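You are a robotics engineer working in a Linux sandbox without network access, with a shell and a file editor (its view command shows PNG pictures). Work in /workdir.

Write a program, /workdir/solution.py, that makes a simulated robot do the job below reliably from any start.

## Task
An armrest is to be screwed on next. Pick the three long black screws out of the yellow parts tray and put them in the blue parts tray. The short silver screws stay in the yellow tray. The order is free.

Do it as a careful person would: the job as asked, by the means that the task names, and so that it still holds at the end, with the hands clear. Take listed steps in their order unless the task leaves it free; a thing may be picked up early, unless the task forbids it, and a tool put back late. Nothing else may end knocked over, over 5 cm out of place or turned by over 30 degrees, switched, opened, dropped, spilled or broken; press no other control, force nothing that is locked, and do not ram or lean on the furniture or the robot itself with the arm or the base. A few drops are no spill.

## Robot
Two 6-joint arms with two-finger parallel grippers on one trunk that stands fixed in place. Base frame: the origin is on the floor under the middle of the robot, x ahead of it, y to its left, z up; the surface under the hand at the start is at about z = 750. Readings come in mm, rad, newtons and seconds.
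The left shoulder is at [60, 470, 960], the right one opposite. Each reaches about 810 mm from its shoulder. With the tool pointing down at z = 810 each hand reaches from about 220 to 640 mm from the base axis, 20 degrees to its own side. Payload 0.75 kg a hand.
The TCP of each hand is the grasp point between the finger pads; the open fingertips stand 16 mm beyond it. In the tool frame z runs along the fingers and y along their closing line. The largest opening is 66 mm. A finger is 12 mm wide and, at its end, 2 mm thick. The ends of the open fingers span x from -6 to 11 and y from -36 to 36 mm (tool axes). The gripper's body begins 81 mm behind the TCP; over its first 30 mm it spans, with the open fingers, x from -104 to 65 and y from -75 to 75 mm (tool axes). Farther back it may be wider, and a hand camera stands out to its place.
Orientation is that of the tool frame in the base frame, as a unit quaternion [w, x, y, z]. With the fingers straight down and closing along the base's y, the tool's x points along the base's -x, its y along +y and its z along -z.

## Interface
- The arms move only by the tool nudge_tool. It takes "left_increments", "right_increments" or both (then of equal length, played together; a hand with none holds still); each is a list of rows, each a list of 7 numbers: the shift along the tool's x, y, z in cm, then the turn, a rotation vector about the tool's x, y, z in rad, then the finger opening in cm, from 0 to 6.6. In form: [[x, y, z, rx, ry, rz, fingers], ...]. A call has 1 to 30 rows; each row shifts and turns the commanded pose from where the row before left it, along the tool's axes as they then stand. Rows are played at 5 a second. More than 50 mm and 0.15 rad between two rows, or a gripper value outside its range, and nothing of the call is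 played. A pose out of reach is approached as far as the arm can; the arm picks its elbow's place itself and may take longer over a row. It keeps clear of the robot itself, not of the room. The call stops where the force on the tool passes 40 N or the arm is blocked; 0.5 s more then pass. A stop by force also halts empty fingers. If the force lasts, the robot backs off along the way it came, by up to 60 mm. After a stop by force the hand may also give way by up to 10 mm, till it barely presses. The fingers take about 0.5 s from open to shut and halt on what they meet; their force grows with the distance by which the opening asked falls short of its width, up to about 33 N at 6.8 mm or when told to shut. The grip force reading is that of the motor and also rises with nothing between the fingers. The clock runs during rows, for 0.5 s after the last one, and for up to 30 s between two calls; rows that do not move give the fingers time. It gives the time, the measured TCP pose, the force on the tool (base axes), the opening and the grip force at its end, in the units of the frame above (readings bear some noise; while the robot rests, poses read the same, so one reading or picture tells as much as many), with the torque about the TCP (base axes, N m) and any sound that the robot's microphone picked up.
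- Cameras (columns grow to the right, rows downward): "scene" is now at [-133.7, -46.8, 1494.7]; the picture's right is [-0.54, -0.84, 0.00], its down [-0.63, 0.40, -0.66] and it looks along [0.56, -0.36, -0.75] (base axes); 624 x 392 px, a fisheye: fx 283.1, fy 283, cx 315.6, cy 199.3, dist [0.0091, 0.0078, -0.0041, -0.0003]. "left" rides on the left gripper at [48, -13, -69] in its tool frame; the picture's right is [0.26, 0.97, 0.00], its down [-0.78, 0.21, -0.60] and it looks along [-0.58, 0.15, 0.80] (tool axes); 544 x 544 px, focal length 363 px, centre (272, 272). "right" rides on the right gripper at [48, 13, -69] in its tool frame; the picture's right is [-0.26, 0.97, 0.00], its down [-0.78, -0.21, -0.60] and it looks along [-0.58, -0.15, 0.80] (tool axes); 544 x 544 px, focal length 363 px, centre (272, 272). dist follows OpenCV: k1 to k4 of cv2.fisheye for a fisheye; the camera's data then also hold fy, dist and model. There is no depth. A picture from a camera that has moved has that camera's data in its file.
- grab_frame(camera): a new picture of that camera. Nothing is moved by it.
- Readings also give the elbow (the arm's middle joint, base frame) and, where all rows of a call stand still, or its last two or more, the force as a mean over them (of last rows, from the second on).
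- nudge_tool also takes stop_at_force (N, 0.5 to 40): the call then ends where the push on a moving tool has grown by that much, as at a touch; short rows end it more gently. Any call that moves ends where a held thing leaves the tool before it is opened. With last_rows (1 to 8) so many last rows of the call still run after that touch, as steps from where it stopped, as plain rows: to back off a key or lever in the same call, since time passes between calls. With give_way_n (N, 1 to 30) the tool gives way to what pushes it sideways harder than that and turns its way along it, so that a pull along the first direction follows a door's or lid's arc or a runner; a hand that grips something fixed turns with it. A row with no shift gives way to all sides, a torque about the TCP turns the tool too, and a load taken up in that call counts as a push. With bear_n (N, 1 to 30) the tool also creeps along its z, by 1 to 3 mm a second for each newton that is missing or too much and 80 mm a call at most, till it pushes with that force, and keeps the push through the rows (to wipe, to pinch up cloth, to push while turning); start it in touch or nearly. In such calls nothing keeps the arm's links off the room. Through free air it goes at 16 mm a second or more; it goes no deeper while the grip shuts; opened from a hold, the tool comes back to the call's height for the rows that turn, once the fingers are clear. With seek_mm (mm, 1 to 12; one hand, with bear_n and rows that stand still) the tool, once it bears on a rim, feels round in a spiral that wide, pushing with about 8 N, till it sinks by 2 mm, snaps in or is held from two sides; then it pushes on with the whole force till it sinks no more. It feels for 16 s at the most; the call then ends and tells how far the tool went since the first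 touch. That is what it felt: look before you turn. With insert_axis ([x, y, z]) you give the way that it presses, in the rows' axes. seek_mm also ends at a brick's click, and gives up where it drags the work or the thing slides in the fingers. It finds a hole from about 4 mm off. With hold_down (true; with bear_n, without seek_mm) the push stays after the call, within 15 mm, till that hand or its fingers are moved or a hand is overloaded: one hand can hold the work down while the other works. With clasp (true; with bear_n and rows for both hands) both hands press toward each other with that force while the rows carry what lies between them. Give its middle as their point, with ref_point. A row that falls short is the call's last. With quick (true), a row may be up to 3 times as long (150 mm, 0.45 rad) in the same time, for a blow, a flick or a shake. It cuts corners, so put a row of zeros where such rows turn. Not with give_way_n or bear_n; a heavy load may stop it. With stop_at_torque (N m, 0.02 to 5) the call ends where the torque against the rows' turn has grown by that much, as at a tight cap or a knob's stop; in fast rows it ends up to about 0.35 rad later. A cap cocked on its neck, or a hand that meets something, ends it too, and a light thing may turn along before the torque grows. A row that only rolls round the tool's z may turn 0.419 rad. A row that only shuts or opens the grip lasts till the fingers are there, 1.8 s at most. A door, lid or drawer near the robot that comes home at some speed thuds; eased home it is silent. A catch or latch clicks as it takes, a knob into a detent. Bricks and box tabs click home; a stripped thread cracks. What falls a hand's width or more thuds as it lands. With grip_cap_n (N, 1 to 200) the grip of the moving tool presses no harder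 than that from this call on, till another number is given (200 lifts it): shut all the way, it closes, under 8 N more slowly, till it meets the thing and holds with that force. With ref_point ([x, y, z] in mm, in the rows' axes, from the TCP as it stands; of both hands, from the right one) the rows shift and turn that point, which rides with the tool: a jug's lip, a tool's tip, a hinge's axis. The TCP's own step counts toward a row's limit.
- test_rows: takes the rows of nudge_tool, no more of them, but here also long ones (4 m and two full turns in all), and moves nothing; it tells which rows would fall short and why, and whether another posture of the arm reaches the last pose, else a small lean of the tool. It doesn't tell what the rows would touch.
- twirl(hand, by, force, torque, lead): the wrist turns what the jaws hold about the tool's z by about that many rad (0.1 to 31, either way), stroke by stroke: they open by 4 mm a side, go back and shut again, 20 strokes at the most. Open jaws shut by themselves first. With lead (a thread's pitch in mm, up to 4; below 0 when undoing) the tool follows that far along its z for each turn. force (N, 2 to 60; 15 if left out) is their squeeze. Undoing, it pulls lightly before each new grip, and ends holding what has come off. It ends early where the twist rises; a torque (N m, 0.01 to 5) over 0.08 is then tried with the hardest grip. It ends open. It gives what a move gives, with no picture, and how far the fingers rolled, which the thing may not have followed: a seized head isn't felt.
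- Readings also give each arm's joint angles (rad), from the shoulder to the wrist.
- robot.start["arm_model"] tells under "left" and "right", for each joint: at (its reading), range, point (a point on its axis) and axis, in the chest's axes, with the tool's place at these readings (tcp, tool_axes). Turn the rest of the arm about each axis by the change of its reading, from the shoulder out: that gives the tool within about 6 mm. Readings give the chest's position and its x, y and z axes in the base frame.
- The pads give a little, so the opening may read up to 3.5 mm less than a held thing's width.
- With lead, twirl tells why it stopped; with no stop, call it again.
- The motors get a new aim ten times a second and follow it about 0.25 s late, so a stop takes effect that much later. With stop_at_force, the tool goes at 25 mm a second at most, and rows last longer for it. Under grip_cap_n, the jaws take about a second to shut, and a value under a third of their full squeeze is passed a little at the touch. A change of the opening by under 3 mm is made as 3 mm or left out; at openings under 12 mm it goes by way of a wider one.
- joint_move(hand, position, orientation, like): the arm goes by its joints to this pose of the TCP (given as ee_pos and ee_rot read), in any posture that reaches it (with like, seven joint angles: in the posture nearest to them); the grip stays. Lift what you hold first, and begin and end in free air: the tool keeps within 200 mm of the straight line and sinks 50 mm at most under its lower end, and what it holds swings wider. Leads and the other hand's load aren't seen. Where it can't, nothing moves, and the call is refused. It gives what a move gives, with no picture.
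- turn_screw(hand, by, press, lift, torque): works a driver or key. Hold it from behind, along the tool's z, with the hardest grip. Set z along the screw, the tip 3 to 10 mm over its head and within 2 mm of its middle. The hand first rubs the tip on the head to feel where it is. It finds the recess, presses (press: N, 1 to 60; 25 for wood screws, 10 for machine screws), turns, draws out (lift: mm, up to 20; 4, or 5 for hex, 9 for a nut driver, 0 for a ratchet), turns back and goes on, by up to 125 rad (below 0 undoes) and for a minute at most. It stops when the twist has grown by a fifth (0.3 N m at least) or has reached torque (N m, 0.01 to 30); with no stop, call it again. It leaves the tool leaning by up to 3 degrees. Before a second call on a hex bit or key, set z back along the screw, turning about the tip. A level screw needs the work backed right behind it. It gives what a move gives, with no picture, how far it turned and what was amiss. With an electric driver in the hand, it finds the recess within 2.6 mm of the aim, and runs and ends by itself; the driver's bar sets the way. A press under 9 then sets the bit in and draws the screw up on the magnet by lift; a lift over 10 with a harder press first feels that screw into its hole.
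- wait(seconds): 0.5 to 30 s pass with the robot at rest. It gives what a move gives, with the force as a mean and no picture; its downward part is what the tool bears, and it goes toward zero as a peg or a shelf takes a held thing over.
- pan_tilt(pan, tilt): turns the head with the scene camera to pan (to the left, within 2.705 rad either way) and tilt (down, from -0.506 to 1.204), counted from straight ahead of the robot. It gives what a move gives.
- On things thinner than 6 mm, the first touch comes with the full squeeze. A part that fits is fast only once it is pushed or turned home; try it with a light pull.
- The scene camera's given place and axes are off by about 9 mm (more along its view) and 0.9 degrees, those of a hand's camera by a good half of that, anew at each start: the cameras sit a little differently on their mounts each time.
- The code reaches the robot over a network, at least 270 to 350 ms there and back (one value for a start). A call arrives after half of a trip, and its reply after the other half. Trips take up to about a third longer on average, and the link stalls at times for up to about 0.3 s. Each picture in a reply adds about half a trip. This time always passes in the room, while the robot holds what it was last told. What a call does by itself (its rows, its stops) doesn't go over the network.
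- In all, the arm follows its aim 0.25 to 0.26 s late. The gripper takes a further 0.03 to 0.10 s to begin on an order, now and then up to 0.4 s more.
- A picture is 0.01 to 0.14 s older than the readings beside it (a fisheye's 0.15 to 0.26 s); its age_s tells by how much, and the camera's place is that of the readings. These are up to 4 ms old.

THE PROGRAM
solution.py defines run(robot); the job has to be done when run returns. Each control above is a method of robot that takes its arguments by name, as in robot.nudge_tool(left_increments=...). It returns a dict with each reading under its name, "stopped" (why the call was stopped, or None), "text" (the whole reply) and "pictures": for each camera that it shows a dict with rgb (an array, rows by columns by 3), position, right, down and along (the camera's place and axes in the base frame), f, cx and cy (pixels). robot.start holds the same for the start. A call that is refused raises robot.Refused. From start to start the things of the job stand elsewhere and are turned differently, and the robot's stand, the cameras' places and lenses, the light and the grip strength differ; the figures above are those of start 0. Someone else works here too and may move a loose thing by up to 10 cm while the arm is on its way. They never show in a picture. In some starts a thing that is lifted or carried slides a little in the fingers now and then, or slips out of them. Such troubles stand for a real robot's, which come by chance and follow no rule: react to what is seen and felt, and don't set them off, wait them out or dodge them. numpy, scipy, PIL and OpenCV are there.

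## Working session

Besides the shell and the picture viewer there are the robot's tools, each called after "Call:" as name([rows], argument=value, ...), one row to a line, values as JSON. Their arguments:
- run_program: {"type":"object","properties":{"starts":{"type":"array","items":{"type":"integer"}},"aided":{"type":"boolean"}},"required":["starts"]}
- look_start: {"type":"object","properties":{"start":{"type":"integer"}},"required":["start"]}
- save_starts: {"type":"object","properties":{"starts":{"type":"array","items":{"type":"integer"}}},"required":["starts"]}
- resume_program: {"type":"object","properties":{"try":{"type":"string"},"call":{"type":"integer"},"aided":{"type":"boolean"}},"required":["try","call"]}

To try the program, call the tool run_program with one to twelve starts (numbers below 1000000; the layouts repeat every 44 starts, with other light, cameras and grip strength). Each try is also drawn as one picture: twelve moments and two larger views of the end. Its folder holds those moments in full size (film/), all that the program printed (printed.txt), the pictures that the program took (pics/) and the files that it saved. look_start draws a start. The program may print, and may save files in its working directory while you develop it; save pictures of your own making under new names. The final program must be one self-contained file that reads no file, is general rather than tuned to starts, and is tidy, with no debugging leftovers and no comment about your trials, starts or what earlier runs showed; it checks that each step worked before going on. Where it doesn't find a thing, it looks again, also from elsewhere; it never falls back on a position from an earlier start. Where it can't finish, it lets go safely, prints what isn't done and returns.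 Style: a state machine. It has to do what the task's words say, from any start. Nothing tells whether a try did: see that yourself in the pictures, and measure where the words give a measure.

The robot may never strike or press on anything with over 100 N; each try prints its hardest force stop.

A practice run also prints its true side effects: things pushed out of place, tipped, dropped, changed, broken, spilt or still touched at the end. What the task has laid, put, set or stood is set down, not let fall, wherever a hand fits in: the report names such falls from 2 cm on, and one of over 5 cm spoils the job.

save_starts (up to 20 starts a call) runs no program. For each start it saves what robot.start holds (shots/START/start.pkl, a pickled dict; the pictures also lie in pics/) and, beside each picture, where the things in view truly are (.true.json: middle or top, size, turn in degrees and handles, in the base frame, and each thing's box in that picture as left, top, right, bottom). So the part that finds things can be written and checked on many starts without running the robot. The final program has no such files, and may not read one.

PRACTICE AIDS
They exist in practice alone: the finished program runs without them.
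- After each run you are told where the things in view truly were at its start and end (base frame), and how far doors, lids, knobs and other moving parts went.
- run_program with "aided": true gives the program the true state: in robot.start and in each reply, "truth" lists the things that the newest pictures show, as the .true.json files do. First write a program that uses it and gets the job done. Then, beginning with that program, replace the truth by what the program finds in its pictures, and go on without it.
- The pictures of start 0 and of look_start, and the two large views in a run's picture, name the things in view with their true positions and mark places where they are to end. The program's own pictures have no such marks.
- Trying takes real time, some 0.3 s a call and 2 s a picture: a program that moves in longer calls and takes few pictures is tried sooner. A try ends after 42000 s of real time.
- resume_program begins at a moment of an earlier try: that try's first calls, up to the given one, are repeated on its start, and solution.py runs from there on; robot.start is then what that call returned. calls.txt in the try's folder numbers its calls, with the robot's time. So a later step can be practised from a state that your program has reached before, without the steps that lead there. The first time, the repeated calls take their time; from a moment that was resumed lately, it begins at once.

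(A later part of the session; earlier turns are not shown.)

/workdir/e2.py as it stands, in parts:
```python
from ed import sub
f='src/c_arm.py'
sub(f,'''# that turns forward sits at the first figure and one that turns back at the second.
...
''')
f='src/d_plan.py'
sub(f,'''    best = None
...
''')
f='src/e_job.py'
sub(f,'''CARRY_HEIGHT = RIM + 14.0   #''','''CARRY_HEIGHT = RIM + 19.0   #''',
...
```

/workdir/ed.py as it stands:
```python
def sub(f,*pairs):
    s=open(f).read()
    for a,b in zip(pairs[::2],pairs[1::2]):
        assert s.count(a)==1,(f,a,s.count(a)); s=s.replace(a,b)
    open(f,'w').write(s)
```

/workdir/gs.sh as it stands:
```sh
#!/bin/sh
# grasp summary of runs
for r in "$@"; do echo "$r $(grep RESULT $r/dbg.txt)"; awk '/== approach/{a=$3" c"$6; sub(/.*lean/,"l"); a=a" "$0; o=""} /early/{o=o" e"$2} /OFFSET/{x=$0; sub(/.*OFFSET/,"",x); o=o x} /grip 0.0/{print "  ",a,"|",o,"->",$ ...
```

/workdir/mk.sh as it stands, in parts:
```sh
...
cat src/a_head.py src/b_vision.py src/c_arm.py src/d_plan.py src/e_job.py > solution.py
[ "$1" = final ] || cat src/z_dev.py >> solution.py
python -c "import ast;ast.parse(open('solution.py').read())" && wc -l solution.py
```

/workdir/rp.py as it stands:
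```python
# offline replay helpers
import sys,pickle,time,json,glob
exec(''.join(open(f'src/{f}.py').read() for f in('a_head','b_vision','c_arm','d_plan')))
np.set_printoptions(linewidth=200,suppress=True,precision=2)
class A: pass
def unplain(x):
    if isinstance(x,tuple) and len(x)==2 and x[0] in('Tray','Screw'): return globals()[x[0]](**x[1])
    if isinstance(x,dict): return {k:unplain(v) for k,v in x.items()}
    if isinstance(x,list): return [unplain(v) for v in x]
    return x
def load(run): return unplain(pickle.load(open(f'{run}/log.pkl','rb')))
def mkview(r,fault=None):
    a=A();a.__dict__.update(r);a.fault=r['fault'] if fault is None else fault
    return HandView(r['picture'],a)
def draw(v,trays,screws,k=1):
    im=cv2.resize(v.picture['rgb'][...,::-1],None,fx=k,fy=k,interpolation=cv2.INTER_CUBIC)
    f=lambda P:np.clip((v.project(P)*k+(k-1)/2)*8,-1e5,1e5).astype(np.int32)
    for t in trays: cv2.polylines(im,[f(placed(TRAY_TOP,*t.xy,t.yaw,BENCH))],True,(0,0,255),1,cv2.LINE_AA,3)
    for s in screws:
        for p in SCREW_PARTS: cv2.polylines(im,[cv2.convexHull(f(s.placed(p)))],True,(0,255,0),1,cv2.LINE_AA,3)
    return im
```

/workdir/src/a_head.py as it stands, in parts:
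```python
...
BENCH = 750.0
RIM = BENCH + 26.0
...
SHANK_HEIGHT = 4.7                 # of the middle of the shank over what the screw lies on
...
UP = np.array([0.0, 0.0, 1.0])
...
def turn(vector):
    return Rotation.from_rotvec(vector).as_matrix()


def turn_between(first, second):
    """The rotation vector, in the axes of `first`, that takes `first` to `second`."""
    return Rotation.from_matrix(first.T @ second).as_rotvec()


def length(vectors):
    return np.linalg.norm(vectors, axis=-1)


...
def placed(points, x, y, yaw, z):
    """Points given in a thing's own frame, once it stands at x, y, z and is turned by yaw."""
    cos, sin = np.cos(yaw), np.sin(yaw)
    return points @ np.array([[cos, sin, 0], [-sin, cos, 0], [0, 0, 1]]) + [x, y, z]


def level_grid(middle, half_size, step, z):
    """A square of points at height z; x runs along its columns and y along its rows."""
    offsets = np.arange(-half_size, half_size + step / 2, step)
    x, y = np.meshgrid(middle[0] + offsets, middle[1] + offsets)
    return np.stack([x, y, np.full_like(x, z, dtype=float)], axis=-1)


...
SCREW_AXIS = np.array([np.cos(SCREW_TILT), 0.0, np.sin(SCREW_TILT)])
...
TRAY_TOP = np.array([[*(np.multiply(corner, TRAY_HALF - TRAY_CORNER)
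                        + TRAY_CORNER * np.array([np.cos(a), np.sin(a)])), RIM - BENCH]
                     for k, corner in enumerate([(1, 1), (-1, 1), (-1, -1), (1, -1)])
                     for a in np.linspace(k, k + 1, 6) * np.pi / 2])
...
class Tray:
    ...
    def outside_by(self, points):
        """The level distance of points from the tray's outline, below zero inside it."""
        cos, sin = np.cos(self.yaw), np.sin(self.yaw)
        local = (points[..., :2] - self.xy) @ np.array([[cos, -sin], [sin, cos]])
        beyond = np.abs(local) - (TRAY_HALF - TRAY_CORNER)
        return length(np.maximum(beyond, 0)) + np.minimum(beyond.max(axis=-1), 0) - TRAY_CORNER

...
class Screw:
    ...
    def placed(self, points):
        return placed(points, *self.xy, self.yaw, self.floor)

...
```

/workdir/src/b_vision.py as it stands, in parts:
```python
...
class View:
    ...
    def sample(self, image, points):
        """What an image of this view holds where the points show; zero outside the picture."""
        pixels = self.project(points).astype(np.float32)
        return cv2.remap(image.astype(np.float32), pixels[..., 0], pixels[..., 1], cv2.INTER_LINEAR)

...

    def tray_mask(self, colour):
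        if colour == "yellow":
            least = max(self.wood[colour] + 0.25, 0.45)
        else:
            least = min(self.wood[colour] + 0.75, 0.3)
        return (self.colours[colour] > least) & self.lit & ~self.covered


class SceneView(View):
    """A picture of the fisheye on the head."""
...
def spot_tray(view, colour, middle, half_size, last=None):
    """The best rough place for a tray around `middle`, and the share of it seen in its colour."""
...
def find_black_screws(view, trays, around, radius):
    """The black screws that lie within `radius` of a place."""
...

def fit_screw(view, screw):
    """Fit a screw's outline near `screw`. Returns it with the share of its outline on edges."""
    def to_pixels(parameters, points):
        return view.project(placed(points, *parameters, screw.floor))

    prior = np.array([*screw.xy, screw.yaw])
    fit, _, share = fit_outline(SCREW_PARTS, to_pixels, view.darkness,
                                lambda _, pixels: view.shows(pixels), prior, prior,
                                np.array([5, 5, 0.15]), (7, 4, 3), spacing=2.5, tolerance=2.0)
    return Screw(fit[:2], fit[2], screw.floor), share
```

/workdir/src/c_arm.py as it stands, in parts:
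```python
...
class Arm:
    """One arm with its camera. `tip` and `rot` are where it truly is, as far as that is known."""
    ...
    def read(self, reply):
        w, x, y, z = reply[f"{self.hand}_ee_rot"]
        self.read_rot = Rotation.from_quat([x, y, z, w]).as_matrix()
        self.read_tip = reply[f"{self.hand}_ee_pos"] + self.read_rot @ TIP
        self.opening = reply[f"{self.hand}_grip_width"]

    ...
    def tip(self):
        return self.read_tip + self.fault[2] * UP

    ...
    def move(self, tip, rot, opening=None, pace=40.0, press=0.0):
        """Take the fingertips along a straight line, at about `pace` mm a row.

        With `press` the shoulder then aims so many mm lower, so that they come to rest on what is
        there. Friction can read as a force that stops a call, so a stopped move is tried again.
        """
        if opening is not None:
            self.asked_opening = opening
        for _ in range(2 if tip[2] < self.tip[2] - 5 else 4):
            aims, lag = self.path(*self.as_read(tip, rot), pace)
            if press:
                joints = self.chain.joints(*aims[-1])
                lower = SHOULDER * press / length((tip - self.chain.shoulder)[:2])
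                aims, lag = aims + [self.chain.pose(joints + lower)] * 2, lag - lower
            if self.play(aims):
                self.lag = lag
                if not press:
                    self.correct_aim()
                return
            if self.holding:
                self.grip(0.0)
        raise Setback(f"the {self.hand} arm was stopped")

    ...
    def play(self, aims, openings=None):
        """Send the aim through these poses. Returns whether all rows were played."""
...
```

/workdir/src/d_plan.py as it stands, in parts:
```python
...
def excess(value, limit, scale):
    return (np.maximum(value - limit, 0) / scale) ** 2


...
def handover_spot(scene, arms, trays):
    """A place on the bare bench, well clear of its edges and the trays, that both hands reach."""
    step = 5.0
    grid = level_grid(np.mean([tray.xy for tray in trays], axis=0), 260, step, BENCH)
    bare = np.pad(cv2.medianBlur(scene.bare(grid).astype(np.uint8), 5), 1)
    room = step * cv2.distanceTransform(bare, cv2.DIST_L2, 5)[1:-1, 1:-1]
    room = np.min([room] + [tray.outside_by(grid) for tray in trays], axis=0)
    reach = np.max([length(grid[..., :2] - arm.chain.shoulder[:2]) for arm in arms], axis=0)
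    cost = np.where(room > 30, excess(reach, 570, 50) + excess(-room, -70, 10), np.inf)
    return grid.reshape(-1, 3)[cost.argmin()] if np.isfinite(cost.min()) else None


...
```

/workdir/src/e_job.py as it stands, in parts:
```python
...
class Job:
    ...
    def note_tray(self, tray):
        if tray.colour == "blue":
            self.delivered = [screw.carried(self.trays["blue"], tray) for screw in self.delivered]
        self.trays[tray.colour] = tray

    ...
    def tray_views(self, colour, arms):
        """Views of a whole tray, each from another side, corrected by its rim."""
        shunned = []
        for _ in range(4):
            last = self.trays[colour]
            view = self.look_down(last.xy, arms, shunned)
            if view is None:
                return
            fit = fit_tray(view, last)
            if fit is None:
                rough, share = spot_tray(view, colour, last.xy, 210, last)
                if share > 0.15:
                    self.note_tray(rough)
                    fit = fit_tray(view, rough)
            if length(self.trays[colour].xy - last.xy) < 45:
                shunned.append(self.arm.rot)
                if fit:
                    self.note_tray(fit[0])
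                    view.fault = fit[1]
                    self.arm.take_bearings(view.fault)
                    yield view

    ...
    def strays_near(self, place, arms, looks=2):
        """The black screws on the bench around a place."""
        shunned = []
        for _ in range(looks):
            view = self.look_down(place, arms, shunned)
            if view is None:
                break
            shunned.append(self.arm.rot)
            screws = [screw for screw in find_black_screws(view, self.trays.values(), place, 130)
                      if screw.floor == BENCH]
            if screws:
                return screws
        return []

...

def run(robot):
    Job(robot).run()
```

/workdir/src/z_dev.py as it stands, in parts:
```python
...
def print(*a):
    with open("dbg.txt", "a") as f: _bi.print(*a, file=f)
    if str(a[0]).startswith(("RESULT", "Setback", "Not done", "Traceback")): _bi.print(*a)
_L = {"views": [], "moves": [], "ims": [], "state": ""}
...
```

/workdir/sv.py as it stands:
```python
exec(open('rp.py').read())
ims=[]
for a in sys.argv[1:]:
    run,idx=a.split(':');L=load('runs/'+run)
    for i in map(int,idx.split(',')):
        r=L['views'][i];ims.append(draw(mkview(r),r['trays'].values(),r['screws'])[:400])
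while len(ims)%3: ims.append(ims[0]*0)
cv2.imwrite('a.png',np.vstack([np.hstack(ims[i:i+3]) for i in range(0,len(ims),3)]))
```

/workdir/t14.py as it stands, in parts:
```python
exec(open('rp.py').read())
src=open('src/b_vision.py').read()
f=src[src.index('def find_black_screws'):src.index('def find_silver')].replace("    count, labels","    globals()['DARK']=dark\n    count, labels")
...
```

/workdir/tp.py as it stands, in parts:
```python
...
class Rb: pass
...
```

View /workdir/a.png

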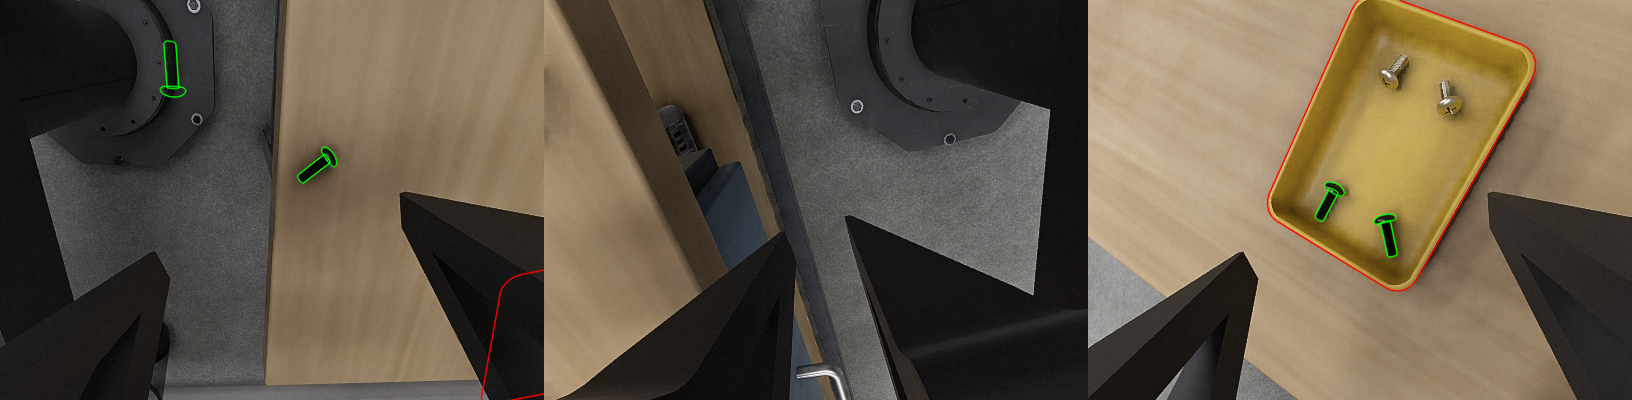

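```bash
cd /workdir && cat > e3.py <<'EOF'
from ed import sub
sub('src/b_vision.py','''    def tray_mask(self, colour):''','''    def wooden(self, points):
        """Which points show something as warm in colour as the bench, unlike the floor beyond it."""
        return self.sample(self.lit & (self.colours["blue"] < self.wood["blue"] + 0.2), points) > 0.9

    def tray_mask(self, colour):''',
'''def fit_screw(view, screw):''','''def on_bench(view, screw):
    return screw.floor == BENCH and view.wooden(level_grid(screw.xy, 24, 3, BENCH)).mean() > 0.3


def fit_screw(view, screw):''')
sub('src/e_job.py','''                      if screw.floor == BENCH]''','''                      if on_bench(view, screw)]''')
sub('src/d_plan.py','''excess(-room, -70, 10)''','''excess(-room, -105, 18)''')
sub('src/c_arm.py','''        for _ in range(2 if tip[2] < self.tip[2] - 5 else 4):''','''        for _ in range(2 if tip[2] < min(self.tip[2] - 5, RIM + 15) else 5):''')
EOF
python e3.py && cat > t17.py <<'EOF'
exec(open('tp.py').read().split("if __name__")[0])
for run in sorted(glob.glob('runs/01[0-4]_*')):
    L=load(run)
    for i,r in enumerate(L['views']):
        if r['state']=='seek' and r['subject'] is None:
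            v=mkview(r);print(run[7:],i,'wood %.2f'%v.wood['blue'],*('%s %.2f'%(s.xy.round(),v.wooden(level_grid(s.xy,24,3,BENCH)).mean()) for s in r['screws'] if s.floor==BENCH),end=' | ')
print()
ims=[]
for run in ['014_start53','014_start91','014_start140','012_start14','012_start21','012_start23','013_start40','014_start186','013_start29']:
    L=load('runs/'+run);sc=SceneView(L['scene']);s=int(run.split('start')[1])%44
    rb=Rb();rb.start=pickle.load(open(f'shots/{s}/start.pkl','rb'));arms=[Arm(rb,h) for h in('left','right')]
    T=list(L['views'][-1]['trays'].values());p=handover_spot(sc,arms,T)
    print(run,p,[round(length((p-a.chain.shoulder)[:2])) for a in arms],[round(float(t.outside_by(p))) for t in T])
    g=level_grid([480,0],300,2,BENCH);im=np.dstack([sc.sample(sc.picture['rgb'][...,c],g) for c in(2,1,0)]).astype(np.uint8)
    cv2.circle(im,tuple(((p[:2]-g[0,0,:2])/2).astype(int).tolist()),5,(0,0,255),-1)
    for t in T: cv2.polylines(im,[((placed(TRAY_TOP,*t.xy,t.yaw,0)[:,:2]-g[0,0,:2])/2).astype(np.int32)],True,(0,255,0))
    ims.append(im)
ims.append(ims[0]*0)
cv2.imwrite('a.png',np.vstack([np.hstack(ims[:5]),np.hstack(ims[5:])]))
EOF
python t17.py
```

```text
Traceback (most recent call last):
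  File "/workdir/t17.py", line 2, in <module>
    for run in sorted(glob.glob('runs/01[0-4]_*')):
                      ^^^^
NameError: name 'glob' is not defined. Did you forget to import 'glob'?
```

View /workdir/a.png

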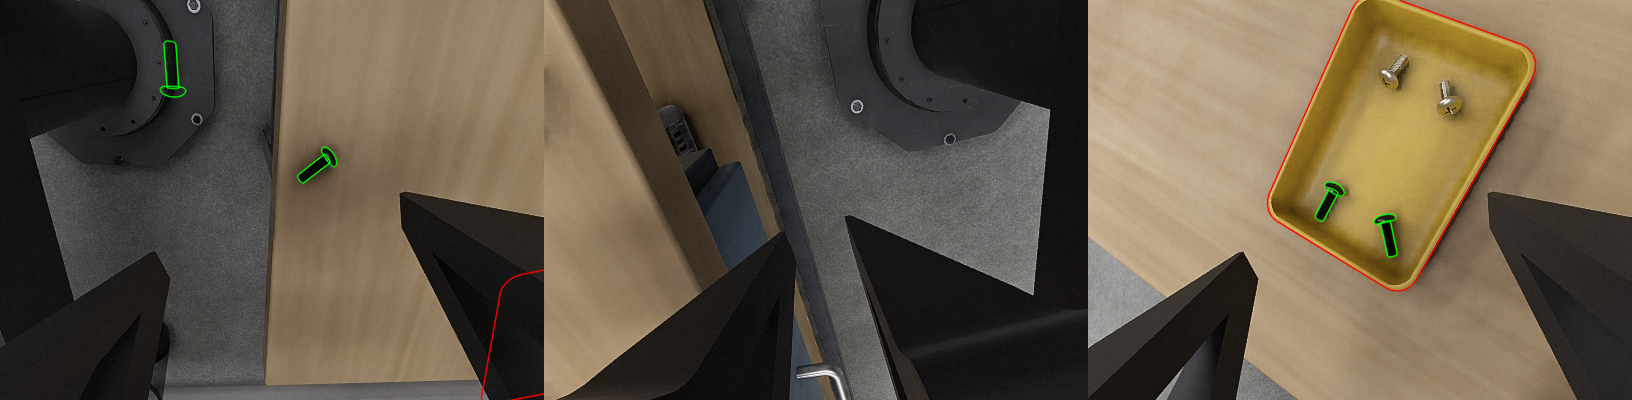

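```bash
cd /workdir && sed -i '1a exec(open("rp.py").read())' t17.py && python t17.py
```

```text
0_start3 17 wood -0.48 [320. -38.] 0.93 | 0_start3 20 wood -0.50 [321. -37.] 0.94 | 0_start3 34 wood -0.48 [318. -40.] 0.93 | 0_start3 37 wood -0.50 [320. -38.] 0.94 | 1_start8 7 wood -0.41 [445.  -3.] 0.93 | 1_start8 10 wood -0.37 [507.  21.] 0.90 [438. -17.] 0.94 | 1_start8 24 wood -0.41 [444.  -3.] 0.92 | 1_start8 27 wood -0.37 [512.  11.] 0.91 [438. -17.] 0.94 | 1_start8 41 wood -0.41 [442.  -2.] 0.93 | 1_start8 44 wood -0.37 [512.  19.] 0.90 [437. -12.] 0.94 | 2_start14 14 wood -0.38 [291. -55.] 0.93 | 2_start14 17 wood -0.45 [302. -52.] 0.94 | 2_start14 33 wood -0.38 [286. -56.] 0.94 | 2_start14 36 wood -0.45 [295. -53.] 0.95 | 2_start21 19 wood -0.48 [542. -11.] 0.87 [425.  -9.] 0.93 | 2_start21 22 wood -0.44 [431. -19.] 0.94 | 4_start140 7 wood -0.32 [416.  -4.] 0.93 | 4_start140 10 wood -0.38 [517.   5.] 0.91 [407. -18.] 0.94 | 4_start140 24 wood -0.32 [402.  -7.] 0.93 | 4_start140 27 wood -0.38 [512.   6.] 0.90 [393. -21.] 0.94 | 4_start140 41 wood -0.32 [411.  -2.] 0.94 | 4_start140 44 wood -0.38 [519.   7.] 0.92 [403. -17.] 0.94 | 4_start53 7 wood -0.44 [327. -36.] 0.84 | 4_start53 10 wood -0.35 [250.   7.] 0.00 [329. -39.] 0.90 | 4_start53 14 wood -0.35 [326. -42.] 0.84 | 4_start53 30 wood -0.44 [326. -41.] 0.89 | 4_start53 33 wood -0.35 [327. -39.] 0.88 | 4_start53 47 wood -0.44 [328. -38.] 0.91 | 4_start53 50 wood -0.35 [252.   8.] 0.00 [329. -38.] 0.89 | 4_start53 54 wood -0.35 [329. -42.] 0.83 | 4_start91 7 wood -0.33 [321. -38.] 0.93 | 4_start91 10 wood -0.28 [321. -38.] 0.95 | 4_start91 24 wood -0.33 [317. -34.] 0.93 | 4_start91 27 wood -0.28 [316. -35.] 0.95 | 
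014_start53 [374.89  -3.95 750.  ] [569, 562] [111, 137]
014_start91 [407.25  -1.97 750.  ] [586, 583] [160, 102]
014_start140 [430.76 -16.43 750.  ] [612, 586] [91, 95]
012_start14 [383.25   7.83 750.  ] [564, 577] [144, 122]
012_start21 [437.46 -17.16 750.  ] [616, 590] [82, 83]
012_start23 [381.59   3.52 750.  ] [567, 573] [266, 73]
013_start40 [434.03 -46.71 750.  ] [638, 565] [95, 137]
014_start186 [370.84  17.39 750.  ] [549, 578] [281, 55]
013_start29 [371.08  -3.85 750.  ] [567, 560] [175, 76]
```

View /workdir/a.png

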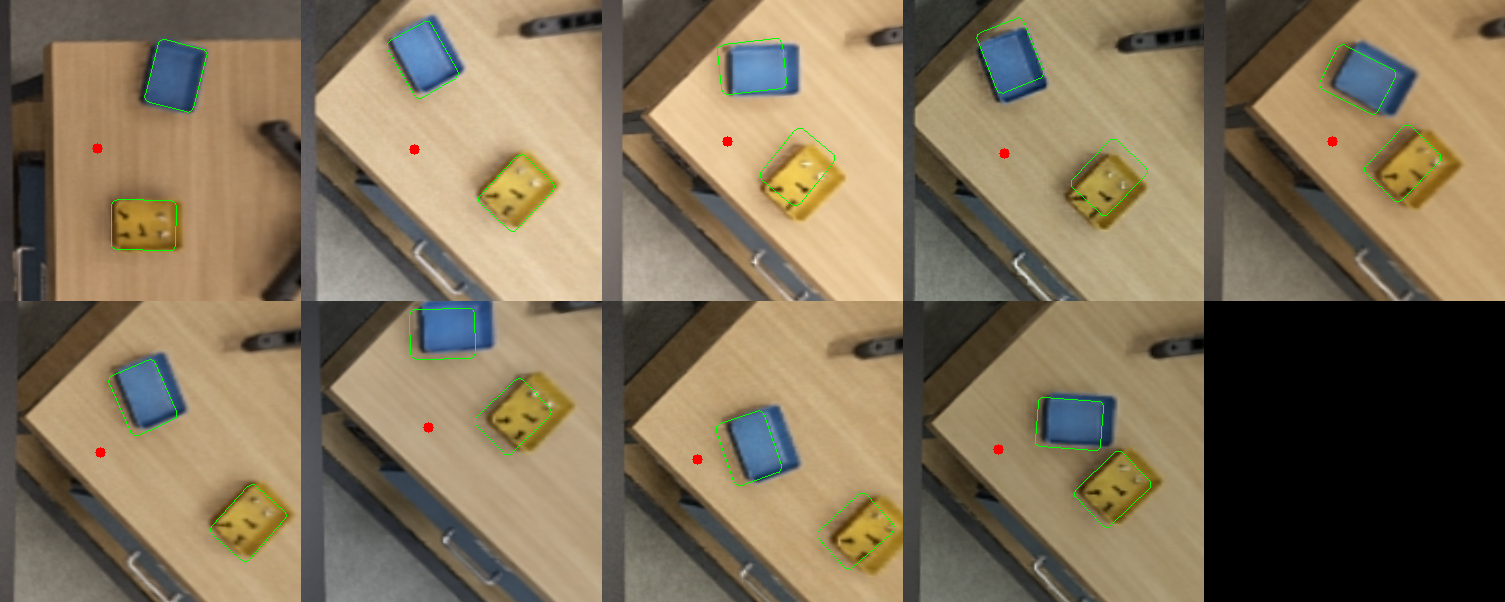

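```bash
cd /workdir && python sv.py 011_start8:10 014_start140:27 012_start21:19
```

```text
(no output)
```

View /workdir/a.png

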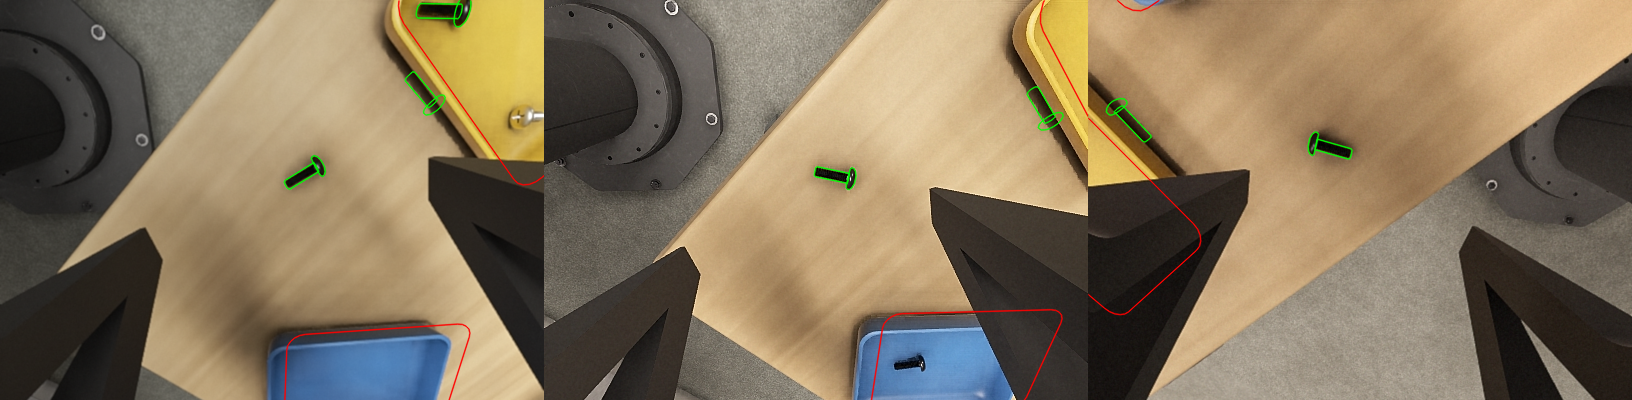

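```bash
cd /workdir && cat > t18.py <<'EOF'
exec(open('rp.py').read())
out=[]
for run in sorted(glob.glob('runs/01[0-4]_*')+glob.glob('runs/00[89]_*')):
    L=load(run)
    for i,r in enumerate(L['views']):
        if r['state'] in('seek','search') and r['subject'] is None:
            v=mkview(r)
            for s in r['screws']:
                if s.floor!=BENCH: continue
                line=lambda a,b:np.median(v.sample(v.value,s.placed(SHANK_HEIGHT*UP+np.outer(np.linspace(a,b,8),SCREW_AXIS))[None]))+4
                own=line(-8,8)
                out.append((min(line(-22,-15),line(19,26))/own,own/np.percentile(v.value,85),run[6:8]+'/'+run[14:],i))
print(' '.join('%.1f,%.2f(%s:%d)'%o for o in sorted(out)[:22]),len(out))
EOF
python t18.py
```

```text
0.1,0.14(08/9:32) 0.8,0.27(14/140:10) 0.8,0.25(11/8:10) 0.9,0.24(11/8:44) 0.9,0.29(14/140:44) 1.0,0.28(11/8:27) 1.0,0.29(14/140:27) 1.0,0.24(12/21:19) 1.7,0.18(14/53:50) 1.8,0.17(14/53:10) 3.9,0.14(08/3:12) 4.0,0.19(08/3:13) 4.4,0.20(08/9:6) 4.5,0.15(14/91:7) 4.5,0.06(09/1:19) 4.5,0.12(10/3:17) 4.8,0.18(14/53:7) 5.0,0.06(09/1:16) 6.2,0.06(09/1:22) 6.5,0.13(14/91:24) 7.0,0.14(09/1:98) 7.3,0.12(12/14:14) 64
```

```bash
cd /workdir && cat > e4.py <<'EOF'
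from ed import sub
sub('src/b_vision.py','''def on_bench(view, screw):
    return screw.floor == BENCH and view.wooden(level_grid(screw.xy, 24, 3, BENCH)).mean() > 0.3
''','''def on_bench(view, screw):
    """Whether a screw lies on the wood and has two ends, unlike the shadow along a tray's foot."""
    stretches = np.add.outer([-18.5, 0.0, 22.5], np.linspace(-3.5, 3.5, 8))
    line = screw.placed(SHANK_HEIGHT * UP + stretches[..., None] * SCREW_AXIS)
    before, own, beyond = np.median(view.sample(view.value, line), axis=1) + 4
    return (screw.floor == BENCH and min(before, beyond) > 2.2 * own
            and view.wooden(level_grid(screw.xy, 24, 3, BENCH)).mean() > 0.3)
''')
sub('src/e_job.py','''            shunned.append(self.arm.rot)
            screws = [screw for screw in find_black_screws(view, self.trays.values(), place, 130)''','''            shunned.append(self.arm.rot)
            for last in [tray for tray in self.trays.values() if tray.outside_by(place) < 60]:
                tray, share = spot_tray(view, last.colour, last.xy, 210, last)
                if share > 0.2:
                    self.note_tray(tray)
            screws = [screw for screw in find_black_screws(view, self.trays.values(), place, 130)''')
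sub('src/z_dev.py','''def run(robot):
    job = _L["job"] = Job(robot)
''','''_move = Arm.move
def _slippy(self, tip, rot, opening=None, pace=40.0, press=0.0):
    rng = _L.get("rng")
    if rng is not None and self.holding and _L["state"] == "carry" and pace == 25.0 and _L["slips"] < 2 and length(tip - self.tip) > 80 and rng.random() < 0.7:
        _L["slips"] += 1
        part = rng.uniform(0, 0.85)
        _move(self, self.tip + part * (tip - self.tip), self.rot @ turn(part * turn_between(self.rot, rot)), pace=25.0)
        print(f"   INJECT at {self.tip}", *(f"{t.colour} {t.outside_by(self.tip):.0f}" for t in _L["job"].trays.values()))
        self.play([self.aim] * 4, [18.0] * 4); self.play([self.aim] * 5, [0.0] * 5)
    _move(self, tip, rot, opening, pace, press)
Arm.move = _slippy
def run(robot):
    _L["rng"] = np.random.default_rng(int(abs(robot.start["left_ee_pos"][0]) * 10 + robot.start["pictures"]["scene"]["rgb"][100, 100, 0])) if "truth" in robot.start else None
    _L["slips"] = 0
    job = _L["job"] = Job(robot)
''')
EOF
python e4.py && ./mk.sh && sed -i 's/Trace|LOST/Trace|LOST|INJECT/' gs.sh
```

```text
1512 solution.py
```

Call:
run_program(starts=[44,45,46,47,48,49,50,54], aided=true)

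```text
start 44: the program ran to its end; ended at 246 s after 94 calls; force stops 0; side effects: spare screw was dropped, not set down; long screw was let fall 5 cm into its place; picture: runs/015_start44/film.png
truly, at the start (base frame, mm): long screw middle [505.0, -29.0, 759.0], turned -108.0 degrees; parts tray middle [291.0, -167.0, 763.0], turned -149.0 degrees; long screw middle [475.0, -60.0, 759.0], turned -61.0 degrees; long screw middle [526.0, -65.0, 759.0], turned -14.0 degrees; short screw middle [536.0, -111.0, 759.0], turned -138.0 degrees; parts tray middle [520.0, -74.0, 763.0], turned -45.0 degrees; short screw middle [562.0, -88.0, 759.0], turned 175.0 degrees
truly, at the end (base frame, mm): long screw middle [313.0, -150.0, 759.0], turned 48.0 degrees; parts tray middle [294.0, -161.0, 763.0], turned -149.0 degrees; long screw middle [464.0, -77.0, 759.0], turned 63.0 degrees; long screw middle [279.0, -176.0, 759.0], turned -28.0 degrees; short screw middle [537.0, -113.0, 759.0], turned -139.0 degrees
truly, parts that move: spares drawer slides from 0 (shut) to 360 (open) mm: 0 at the start, 0 to 0 on the way, 0 at the end; third swivel hood of the base turns from 0 (shut) to 360 (open) degrees: -0 at the start, -0 to -0 on the way, -0 at the end; third twin wheel of the base turns from 0 (shut) to 360 (open) degrees: 0 at the start, 0 to 0 on the way, 0 at the end; fourth swivel hood of the base turns from 0 (shut) to 360 (open) degrees: -0 at the start, -0 to -0 on the way, -0 at the end; fourth twin wheel of the base turns from 0 (shut) to 360 (open) degrees: 0 at the start, 0 to 0 on the way, 0 at the end
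Setback: the screw slipped out of the fingers.
Setback: no screw is within reach.
Setback: no screw is within reach.
Setback: no screw is within reach.
Setback: no screw is within reach.
Not done: 2 of the 3 black screws are known to be in the blue tray.
RESULT done False setbacks 29 t 246.3

start 45: the program ran to its end; ended at 278 s after 111 calls; force stops 0; side effects: none; picture: runs/015_start45/film.png
truly, at the start (base frame, mm): parts tray middle [392.0, -81.0, 763.0], turned -157.0 degrees; parts tray middle [525.0, 2.0, 763.0], turned -45.0 degrees; short screw middle [542.0, -34.0, 759.0], turned -138.0 degrees; short screw middle [568.0, -12.0, 759.0], turned 175.0 degrees
truly, at the end (base frame, mm): long screw middle [416.0, -97.0, 759.0], turned 41.0 degrees; parts tray middle [395.0, -76.0, 763.0], turned -157.0 degrees; long screw middle [399.0, -56.0, 759.0], turned -108.0 degrees
truly, parts that move: spares drawer slides from 0 (shut) to 360 (open) mm: 0 at the start, 0 to 0 on the way, 0 at the end
Setback: the screw slipped out of the fingers.
Setback: the screw slipped out of the fingers.
RESULT done True setbacks 2 t 277.9

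start 46: the program ran to its end; ended at 413 s after 167 calls; force stops 3, the hardest at 40 N; side effects: none; picture: runs/015_start46/film.png
truly, at the start (base frame, mm): long screw middle [558.0, 10.0, 759.0], turned -108.0 degrees; parts tray middle [460.0, -132.0, 763.0], turned -153.0 degrees; long screw middle [528.0, -21.0, 759.0], turned -61.0 degrees; long screw middle [579.0, -26.0, 759.0], turned -14.0 degrees; parts tray middle [573.0, -35.0, 763.0], turned -45.0 degrees; short screw middle [589.0, -72.0, 759.0], turned -138.0 degrees; short screw middle [615.0, -49.0, 759.0], turned 175.0 degrees
truly, at the end (base frame, mm): long screw middle [444.0, -142.0, 759.0], turned -160.0 degrees; parts tray middle [455.0, -133.0, 763.0], turned -152.0 degrees; long screw middle [460.0, -110.0, 759.0], turned 13.0 degrees; long screw middle [475.0, -125.0, 759.0], turned -28.0 degrees
truly, parts that move: spares drawer slides from 0 (shut) to 360 (open) mm: 0 at the start, 0 to 0 on the way, 0 at the end; third swivel hood of the base turns from 0 (shut) to 360 (open) degrees: -0 at the start, -0 to -0 on the way, -0 at the end; third twin wheel of the base turns from 0 (shut) to 360 (open) degrees: 0 at the start, 0 to 0 on the way, 0 at the end; fifth swivel hood of the base turns from 0 (shut) to 360 (open) degrees: -0 at the start, -0 to -0 on the way, -0 at the end; fifth twin wheel of the base turns from 0 (shut) to 360 (open) degrees: -0 at the start, -0 to -0 on the way, -0 at the end
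Setback: the screw slipped out of the fingers.
Setback: the screw slipped out of the fingers.
Setback: the fingers do not reach down to the screw.
RESULT done True setbacks 3 t 413.1

start 47: the program ran to its end; ended at 436 s after 176 calls; force stops 0; side effects: none; picture: runs/015_start47/film.png
truly, at the start (base frame, mm): parts tray middle [426.0, -180.0, 763.0], turned -119.0 degrees; parts tray middle [608.0, 85.0, 763.0], turned -45.0 degrees
truly, at the end (base frame, mm): long screw middle [434.0, -166.0, 759.0], turned -52.0 degrees; parts tray middle [425.0, -180.0, 763.0], turned -119.0 degrees; long screw middle [399.0, -188.0, 759.0], turned -77.0 degrees
truly, parts that move: spares drawer slides from 0 (shut) to 360 (open) mm: 0 at the start, 0 to 0 on the way, 0 at the end; third swivel hood of the base turns from 0 (shut) to 360 (open) degrees: -0 at the start, -0 to -0 on the way, -0 at the end; third twin wheel of the base turns from 0 (shut) to 360 (open) degrees: 0 at the start, 0 to 0 on the way, 0 at the end; fourth swivel hood of the base turns from 0 (shut) to 360 (open) degrees: -0 at the start, -0 to -0 on the way, -0 at the end; fourth twin wheel of the base turns from 0 (shut) to 360 (open) degrees: 0 at the start, 0 to 0 on the way, 0 at the end; fifth swivel hood of the base turns from 0 (shut) to 360 (open) degrees: -0 at the start, -0 to -0 on the way, -0 at the end; fifth twin wheel of the base turns from 0 (shut) to 360 (open) degrees: -0 at the start, -0 to -0 on the way, -0 at the end
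Setback: the screw slipped out of the fingers.
Setback: the screw slipped out of the fingers.
RESULT done True setbacks 2 t 436.2

start 48: the program ran to its end; ended at 216 s after 79 calls; force stops 0; side effects: long screw was let fall 4 cm into its place; long screw was let fall 4 cm into its place; picture: runs/015_start48/film.png
truly, at the start (base frame, mm): long screw middle [493.0, 30.0, 759.0], turned -108.0 degrees; parts tray middle [409.0, -103.0, 763.0], turned -25.0 degrees; parts tray middle [508.0, -16.0, 763.0], turned -45.0 degrees; short screw middle [524.0, -52.0, 759.0], turned -138.0 degrees; short screw middle [550.0, -29.0, 759.0], turned 175.0 degrees
truly, at the end (base frame, mm): long screw middle [441.0, -89.0, 759.0], turned -95.0 degrees; parts tray middle [410.0, -100.0, 763.0], turned -26.0 degrees; long screw middle [386.0, -94.0, 759.0], turned 49.0 degrees; long screw middle [430.0, -107.0, 759.0], turned 123.0 degrees
truly, parts that move: spares drawer slides from 0 (shut) to 360 (open) mm: 0 at the start, 0 to 0 on the way, 0 at the end
Setback: the screw slipped out of the fingers.
Setback: the screw slipped out of the fingers.
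RESULT done True setbacks 2 t 215.5

start 49: the program ran to its end; ended at 294 s after 119 calls; force stops 0; side effects: none; picture: runs/015_start49/film.png
truly, at the start (base frame, mm): long screw middle [574.0, -6.0, 759.0], turned -108.0 degrees; parts tray middle [409.0, -92.0, 763.0], turned -66.0 degrees; long screw middle [543.0, -37.0, 759.0], turned -61.0 degrees; long screw middle [595.0, -41.0, 759.0], turned -14.0 degrees; parts tray middle [588.0, -51.0, 763.0], turned -45.0 degrees; short screw middle [605.0, -87.0, 759.0], turned -138.0 degrees; short screw middle [631.0, -65.0, 759.0], turned 175.0 degrees
truly, at the end (base frame, mm): long screw middle [419.0, -110.0, 759.0], turned -153.0 degrees; parts tray middle [409.0, -91.0, 763.0], turned -66.0 degrees; long screw middle [403.0, -70.0, 759.0], turned -56.0 degrees; long screw middle [440.0, -102.0, 759.0], turned 7.0 degrees
truly, parts that move: spares drawer slides from 0 (shut) to 360 (open) mm: 0 at the start, 0 to 0 on the way, 0 at the end; third swivel hood of the base turns from 0 (shut) to 360 (open) degrees: -0 at the start, -0 to -0 on the way, -0 at the end; third twin wheel of the base turns from 0 (shut) to 360 (open) degrees: 0 at the start, 0 to 0 on the way, 0 at the end; fourth swivel hood of the base turns from 0 (shut) to 360 (open) degrees: -0 at the start, -0 to -0 on the way, -0 at the end; fifth swivel hood of the base turns from 0 (shut) to 360 (open) degrees: -0 at the start, -0 to -0 on the way, -0 at the end; fifth twin wheel of the base turns from 0 (shut) to 360 (open) degrees: -0 at the start, -0 to -0 on the way, -0 at the end
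Setback: the screw slipped out of the fingers.
Setback: the screw slipped out of the fingers.
RESULT done True setbacks 2 t 293.9

start 50: the program ran to its end; ended at 219 s after 88 calls; force stops 0; side effects: long screw was let fall 4 cm into its place; picture: runs/015_start50/film.png
truly, at the start (base frame, mm): long screw middle [492.0, 76.0, 759.0], turned -108.0 degrees; parts tray middle [406.0, -56.0, 763.0], turned 138.0 degrees; long screw middle [462.0, 45.0, 759.0], turned -61.0 degrees; long screw middle [514.0, 40.0, 759.0], turned -14.0 degrees; parts tray middle [507.0, 31.0, 763.0], turned -45.0 degrees; short screw middle [524.0, -6.0, 759.0], turned -138.0 degrees; short screw middle [549.0, 17.0, 759.0], turned 175.0 degrees
truly, at the end (base frame, mm): parts tray middle [405.0, -49.0, 763.0], turned 138.0 degrees; long screw middle [374.0, -55.0, 759.0], turned -51.0 degrees; long screw middle [408.0, -9.0, 759.0], turned -85.0 degrees
truly, parts that move: spares drawer slides from 0 (shut) to 360 (open) mm: 0 at the start, 0 to 0 on the way, 0 at the end; third swivel hood of the base turns from 0 (shut) to 360 (open) degrees: -0 at the start, -0 to -0 on the way, -0 at the end; third twin wheel of the base turns from 0 (shut) to 360 (open) degrees: 0 at the start, 0 to 0 on the way, 0 at the end
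Setback: the screw slipped out of the fingers.
Setback: the fingers shut on no screw.
RESULT done True setbacks 2 t 219.3

start 54: the program ran to its end; ended at 268 s after 114 calls; force stops 3, the hardest at 40 N; side effects: none; picture: runs/015_start54/film.png
truly, at the start (base frame, mm): long screw middle [670.0, 206.0, 759.0], turned -108.0 degrees; parts tray middle [474.0, -14.0, 763.0], turned -110.0 degrees; long screw middle [640.0, 176.0, 759.0], turned -61.0 degrees; long screw middle [691.0, 171.0, 759.0], turned -14.0 degrees; short screw middle [701.0, 125.0, 759.0], turned -138.0 degrees; parts tray middle [684.0, 161.0, 763.0], turned -45.0 degrees
truly, at the end (base frame, mm): parts tray middle [477.0, -8.0, 763.0], turned -111.0 degrees
truly, parts that move: spares drawer slides from 0 (shut) to 360 (open) mm: 0 at the start, 0 to 0 on the way, 0 at the end; third swivel hood of the base turns from 0 (shut) to 360 (open) degrees: -0 at the start, -0 to -0 on the way, -0 at the end; third twin wheel of the base turns from 0 (shut) to 360 (open) degrees: 0 at the start, 0 to 0 on the way, 0 at the end; fourth swivel hood of the base turns from 0 (shut) to 360 (open) degrees: -0 at the start, -0 to -0 on the way, -0 at the end; fourth twin wheel of the base turns from 0 (shut) to 360 (open) degrees: 0 at the start, 0 to 0 on the way, 0 at the end
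Setback: the screw slipped out of the fingers.
Setback: the screw slipped out of the fingers.
RESULT done True setbacks 2 t 267.4
```

```bash
cd /workdir && ./gs.sh runs/015_* | grep -v "fit .* FAILED\|slipped out\|held thing" | cut -c1-110 | sed 's/runs\/015_//'; grep -A8 "== seek" runs/015_start44/dbg.txt | tail -9 | cut -c1-120
```

```text
start44 RESULT done False setbacks 29 t 246.3
 right c1.6 l20 b-2 D550 o16 s0 a-0 g28 | e1.7 [ 0.7 0.5 -0.3] -> 4.2
 right c2.4 l16 b16 D568 o23 s0 a-6 g8 | e-0.5 [ 1.5 -0.2 -2. ] -> 4.9
 right c2.8 l8 b6 D560 o23 s10 a1 g3 | [ 1.3 -0.5 0.3] -> 11.4
 ! INJECT at [482.3 -71. 806.9] yellow -27 blue 134
 ! Setback: no screw is within reach.
 ! Setback: no screw is within reach.
 ! Setback: no screw is within reach.
 ! Setback: no screw is within reach.
start45 RESULT done True setbacks 2 t 277.9
 left c3.5 l24 b-24 D572 o19 s0 a-4 g17 | e2.0 [-0.1 1.9 -0.5] -> 5.0
 left c4.1 l12 b-4 D582 o23 s10 a19 g4 | e-0.1 [ 0.8 0.2 -1.6] -> 10.6
 left c4.5 l16 b-8 D578 o23 s11 a19 g7 | e-1.8 [-1.5 -1.5 -3.1] -> 10.2
 ! INJECT at [487.2 7. 800.4] yellow -30 blue 60
 left c2.9 l20 b3 D556 o23 s11 a0 g4 | [-3.3 1.7 -0.1] -> 11.4
 ! INJECT at [487.7 -0.1 806.7] yellow -23 blue 56
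 left c3.7 l16 b-11 D579 o16 s0 a-1 g5 | e1.2 [ 1.6 0.5 -0.6] -> 4.0
start46 RESULT done True setbacks 3 t 413.1
 right c4.5 l32 b-2 D570 o16 s1 a0 g23 | e1.2 [ 0.8 -0.8 -0.6] -> 4.1
 ! INJECT at [515.4 -89.2 801.6] yellow 25 blue 7
 right c7.0 l20 b8 D582 o23 s11 a-19 g5 | [-0.9 0.6 1.7] -> 10.8
 ! STOP stopped in row 3 (right hand): the force on the toolpassed its limit at 40 N (the readings are from a
 regrip | -> 10.8
 ! INJECT at [510. -68.1 802.1] yellow 16 blue 14
 ! STOP stopped in row 9 (right hand): the force on the toolpassed its limit at 40 N (the readings are from a
 ! Setback: the fingers do not reach down to the screw.
 right c2.8 l16 b-4 D559 o23 s-1 a8 g5 | [ 2.2 -0.1 0.5] -> 4.3
 right c22.7 l40 b-40 D574 o16 s-2 a7 g5 | [0.5 1.4 0.3] -> 4.3
 ! STOP stopped in row 3 (right hand): the force on the toolpassed its limit at 40 N (the readings are from a
 regrip | -> 4.3
 right c7.3 l12 b6 D570 o23 s-0 a-18 g2 | [-3. 0. 2.7] -> 4.1
start47 RESULT done True setbacks 2 t 436.2
 left c5.3 l16 b-6 D580 o19 s11 a-0 g4 | [-0.3 0.4 0.2] -> 11.4
 right c0.9 l8 b-1 D570 o23 s-1 a-0 g74 | e5.6 [ 1.3 1.3 -0.4] -> 5.1
 ! INJECT at [426.4 -42. 804.6] yellow 168 blue 63
 right c0.6 l4 b3 D555 o19 s-1 a1 g38 | e-0.1 [-0.1 -1.9 -2. ] -> 4.3
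 left c5.6 l36 b9 D579 o23 s0 a-20 g6 | e-0.1 [ 2.3 -1.2 -0.7] -> 4.0
 ! INJECT at [598.4 85.8 805.4] yellow -44 blue 253
 left c5.6 l24 b-24 D584 o16 s-0 a-3 g13 | e2.1 [ 0.3 1.2 -0.6] -> 4.2
 right c0.7 l8 b6 D566 o19 s-0 a1 g67 | e1.0 [ 0.7 -0.6 -0.8] -> 5.0
 left c7.0 l16 b0 D583 o19 s11 a10 g2 | [ 1.5 -1. -1.5] -> 11.2
start48 RESULT done True setbacks 2 t 215.5
 right c2.5 l24 b1 D566 o16 s1 a-0 g29 | e1.7 [-0.2 1.7 -0. ] -> 3.9
 ! INJECT at [445.8 -90. 803.2] yellow 48 blue -20
 right c3.6 l28 b24 D571 o23 s1 a7 g10 | e0.0 [ 1.5 1. -0.9] -> 5.1
 ! INJECT at [423.2 -59.5 804. ] yellow 43 blue -3
 right c4.6 l12 b8 D578 o23 s10 a-9 g3 | [ 1.6 0.9 -0.1] -> 10.8
start49 RESULT done True setbacks 2 t 293.9
 right c3.7 l32 b-4 D576 o19 s0 a10 g16 | e0.7 [ 0.1 -0.1 -0.8] -> 5.1
 ! INJECT at [591.4 -40.6 804.6] yellow -40 blue 137
 right c2.9 l36 b3 D565 o19 s1 a9 g6 | e-0.1 [ 1.7 0.2 -0.9] -> 4.3
 right c7.4 l36 b32 D579 o19 s1 a9 g8 | e0.0 [ 0.6 0.9 -1.1] -> 4.3
 ! INJECT at [548.1 -10.6 811.1] yellow -16 blue 109
 right c7.8 l20 b9 D585 o19 s11 a-19 g3 | [ 1. -0. -0.5] -> 10.8
 right c6.0 l28 b-27 D583 o19 s0 a-6 g6 | e-0.1 [ 0.9 -1.1 -1.1] -> 4.3
start50 RESULT done True setbacks 2 t 219.3
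 left c1.9 l20 b-20 D549 o19 s-0 a-3 g20 | e2.5 [ 2.1 -0.8 0.2] -> 4.3
 ! INJECT at [415. -8.4 800.2] yellow 51 blue -15
 left c3.2 l8 b-3 D564 o23 s10 a19 g5 | e2.1 [-0.5 0. -0.1] -> 10.8
 left c3.7 l16 b-8 D548 o23 s11 a19 g5 | e-0.9 [-0.9 -1.2 -2.4] -> 2.4
 ! Setback: the fingers shut on no screw.
 left c9.9 l8 b-3 D574 o13 s-4 a-1 g0 | [ 0.7 2.5 -1. ] -> 4.3
start54 RESULT done True setbacks 2 t 267.4
 left c8.5 l28 b8 D572 o23 s11 a-10 g6 | e2.6 [-0.2 -0. 0.2] -> 10.5
 left c11.4 l24 b-5 D582 o23 s11 a29 g3 | [ 1. -0.8 0.2] -> 10.2
 ! INJECT at [607.4 136.6 803.9] yellow 28 blue 119
 left c1.5 l16 b-16 D555 o23 s-0 a-2 g12 | e1.7 [ 1.8 0. -0. ] -> 5.1
 ! INJECT at [526.1 95.7 800.7] yellow 112 blue 48
 left c1.1 l12 b-10 D550 o19 s-0 a-1 g28 | e1.5 [ 0.8 1.4 -0.1] -> 4.1
 left c13.7 l36 b-36 D585 o16 s0 a-6 g7 | e1.5 [-0.6 -0.1 -0.2] -> 4.8
 ! STOP stopped in row 4 (left hand): the force on the toolpassed its limit at 40 N (the readings are from af
 regrip | -> 4.8
 ! STOP stopped in row 3 (left hand): the force on the toolpassed its limit at 40 N (the readings are from af
 regrip | -> 4.8
 ! STOP stopped in row 4 (left hand): the force on the toolpassed its limit at 40 N (the readings are from af
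 regrip | -> 4.8
== seek right t=231 
   mv z884 D555 err(r,t,z) [ 0.9 -0.5 -1. ] rot 0.2 lag-2 F[-19 -16  -2]
   look#28
      fit yellow [521.2 -77.3] -39.6 tilt [4.7 2.4] dz 3.3
      screws [462.8 -80.7] -31
      silver [ 537.3 -111.9] [559.2 -83.1]
      option left 60.0
      option right 60.0
Setback: no screw is within reach.
```

```bash
cd /workdir && python sv.py 015_start44:28 015_start46:7,14,15,16,17 && grep -n -B14 -A3 "do not reach" runs/015_start46/dbg.txt | cut -c1-130 | sed 's/  */ /g'
```

```text
138- STOP stopped in row 9 (right hand): the force on the tool passed its limit at 40 N (the readings are from after the stop); 
139- mv z752 D561 err(r,t,z) [1.7 2.3 5.9] rot 0.5 lag-10 F[-12 -9 8] TOUCH
140- look#22
141- track [-0.8 -0.3] -4
142- OFFSET [-2.2 3. 5.2]
143- mv z776 D562 err(r,t,z) [ 2.5 -1.1 8.8] rot 0.8 lag32 F[-4 -3 -9]
144- mv z766 D558 err(r,t,z) [ 3. -0.6 7.7] rot 0.9 lag-2 F[7 5 4]
145- look#23
146- track [1.1 0.1] 5
147- mv z752 D561 err(r,t,z) [2.5 0.6 6.2] rot 0.5 lag-10 F[-19 -15 9] TOUCH
148- look#24
149- track [-0.8 -0.1] -3
150- OFFSET [-3.4 1.3 5.2]
151- mv z776 D563 err(r,t,z) [ 1.5 -0.2 4.3] rot 0.5 lag38 F[ 6 6 -7]
152:Setback: the fingers do not reach down to the screw.
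153-== count right t=200 
154- mv z821 D563 err(r,t,z) [-0.2 -0.5 3.5] rot 0.2 lag42 F[-5 -3 -9]
155- mv z889 D522 err(r,t,z) [-0.7 -0.7 3.7] rot 0.4 lag30 F[21 16 -2]
```

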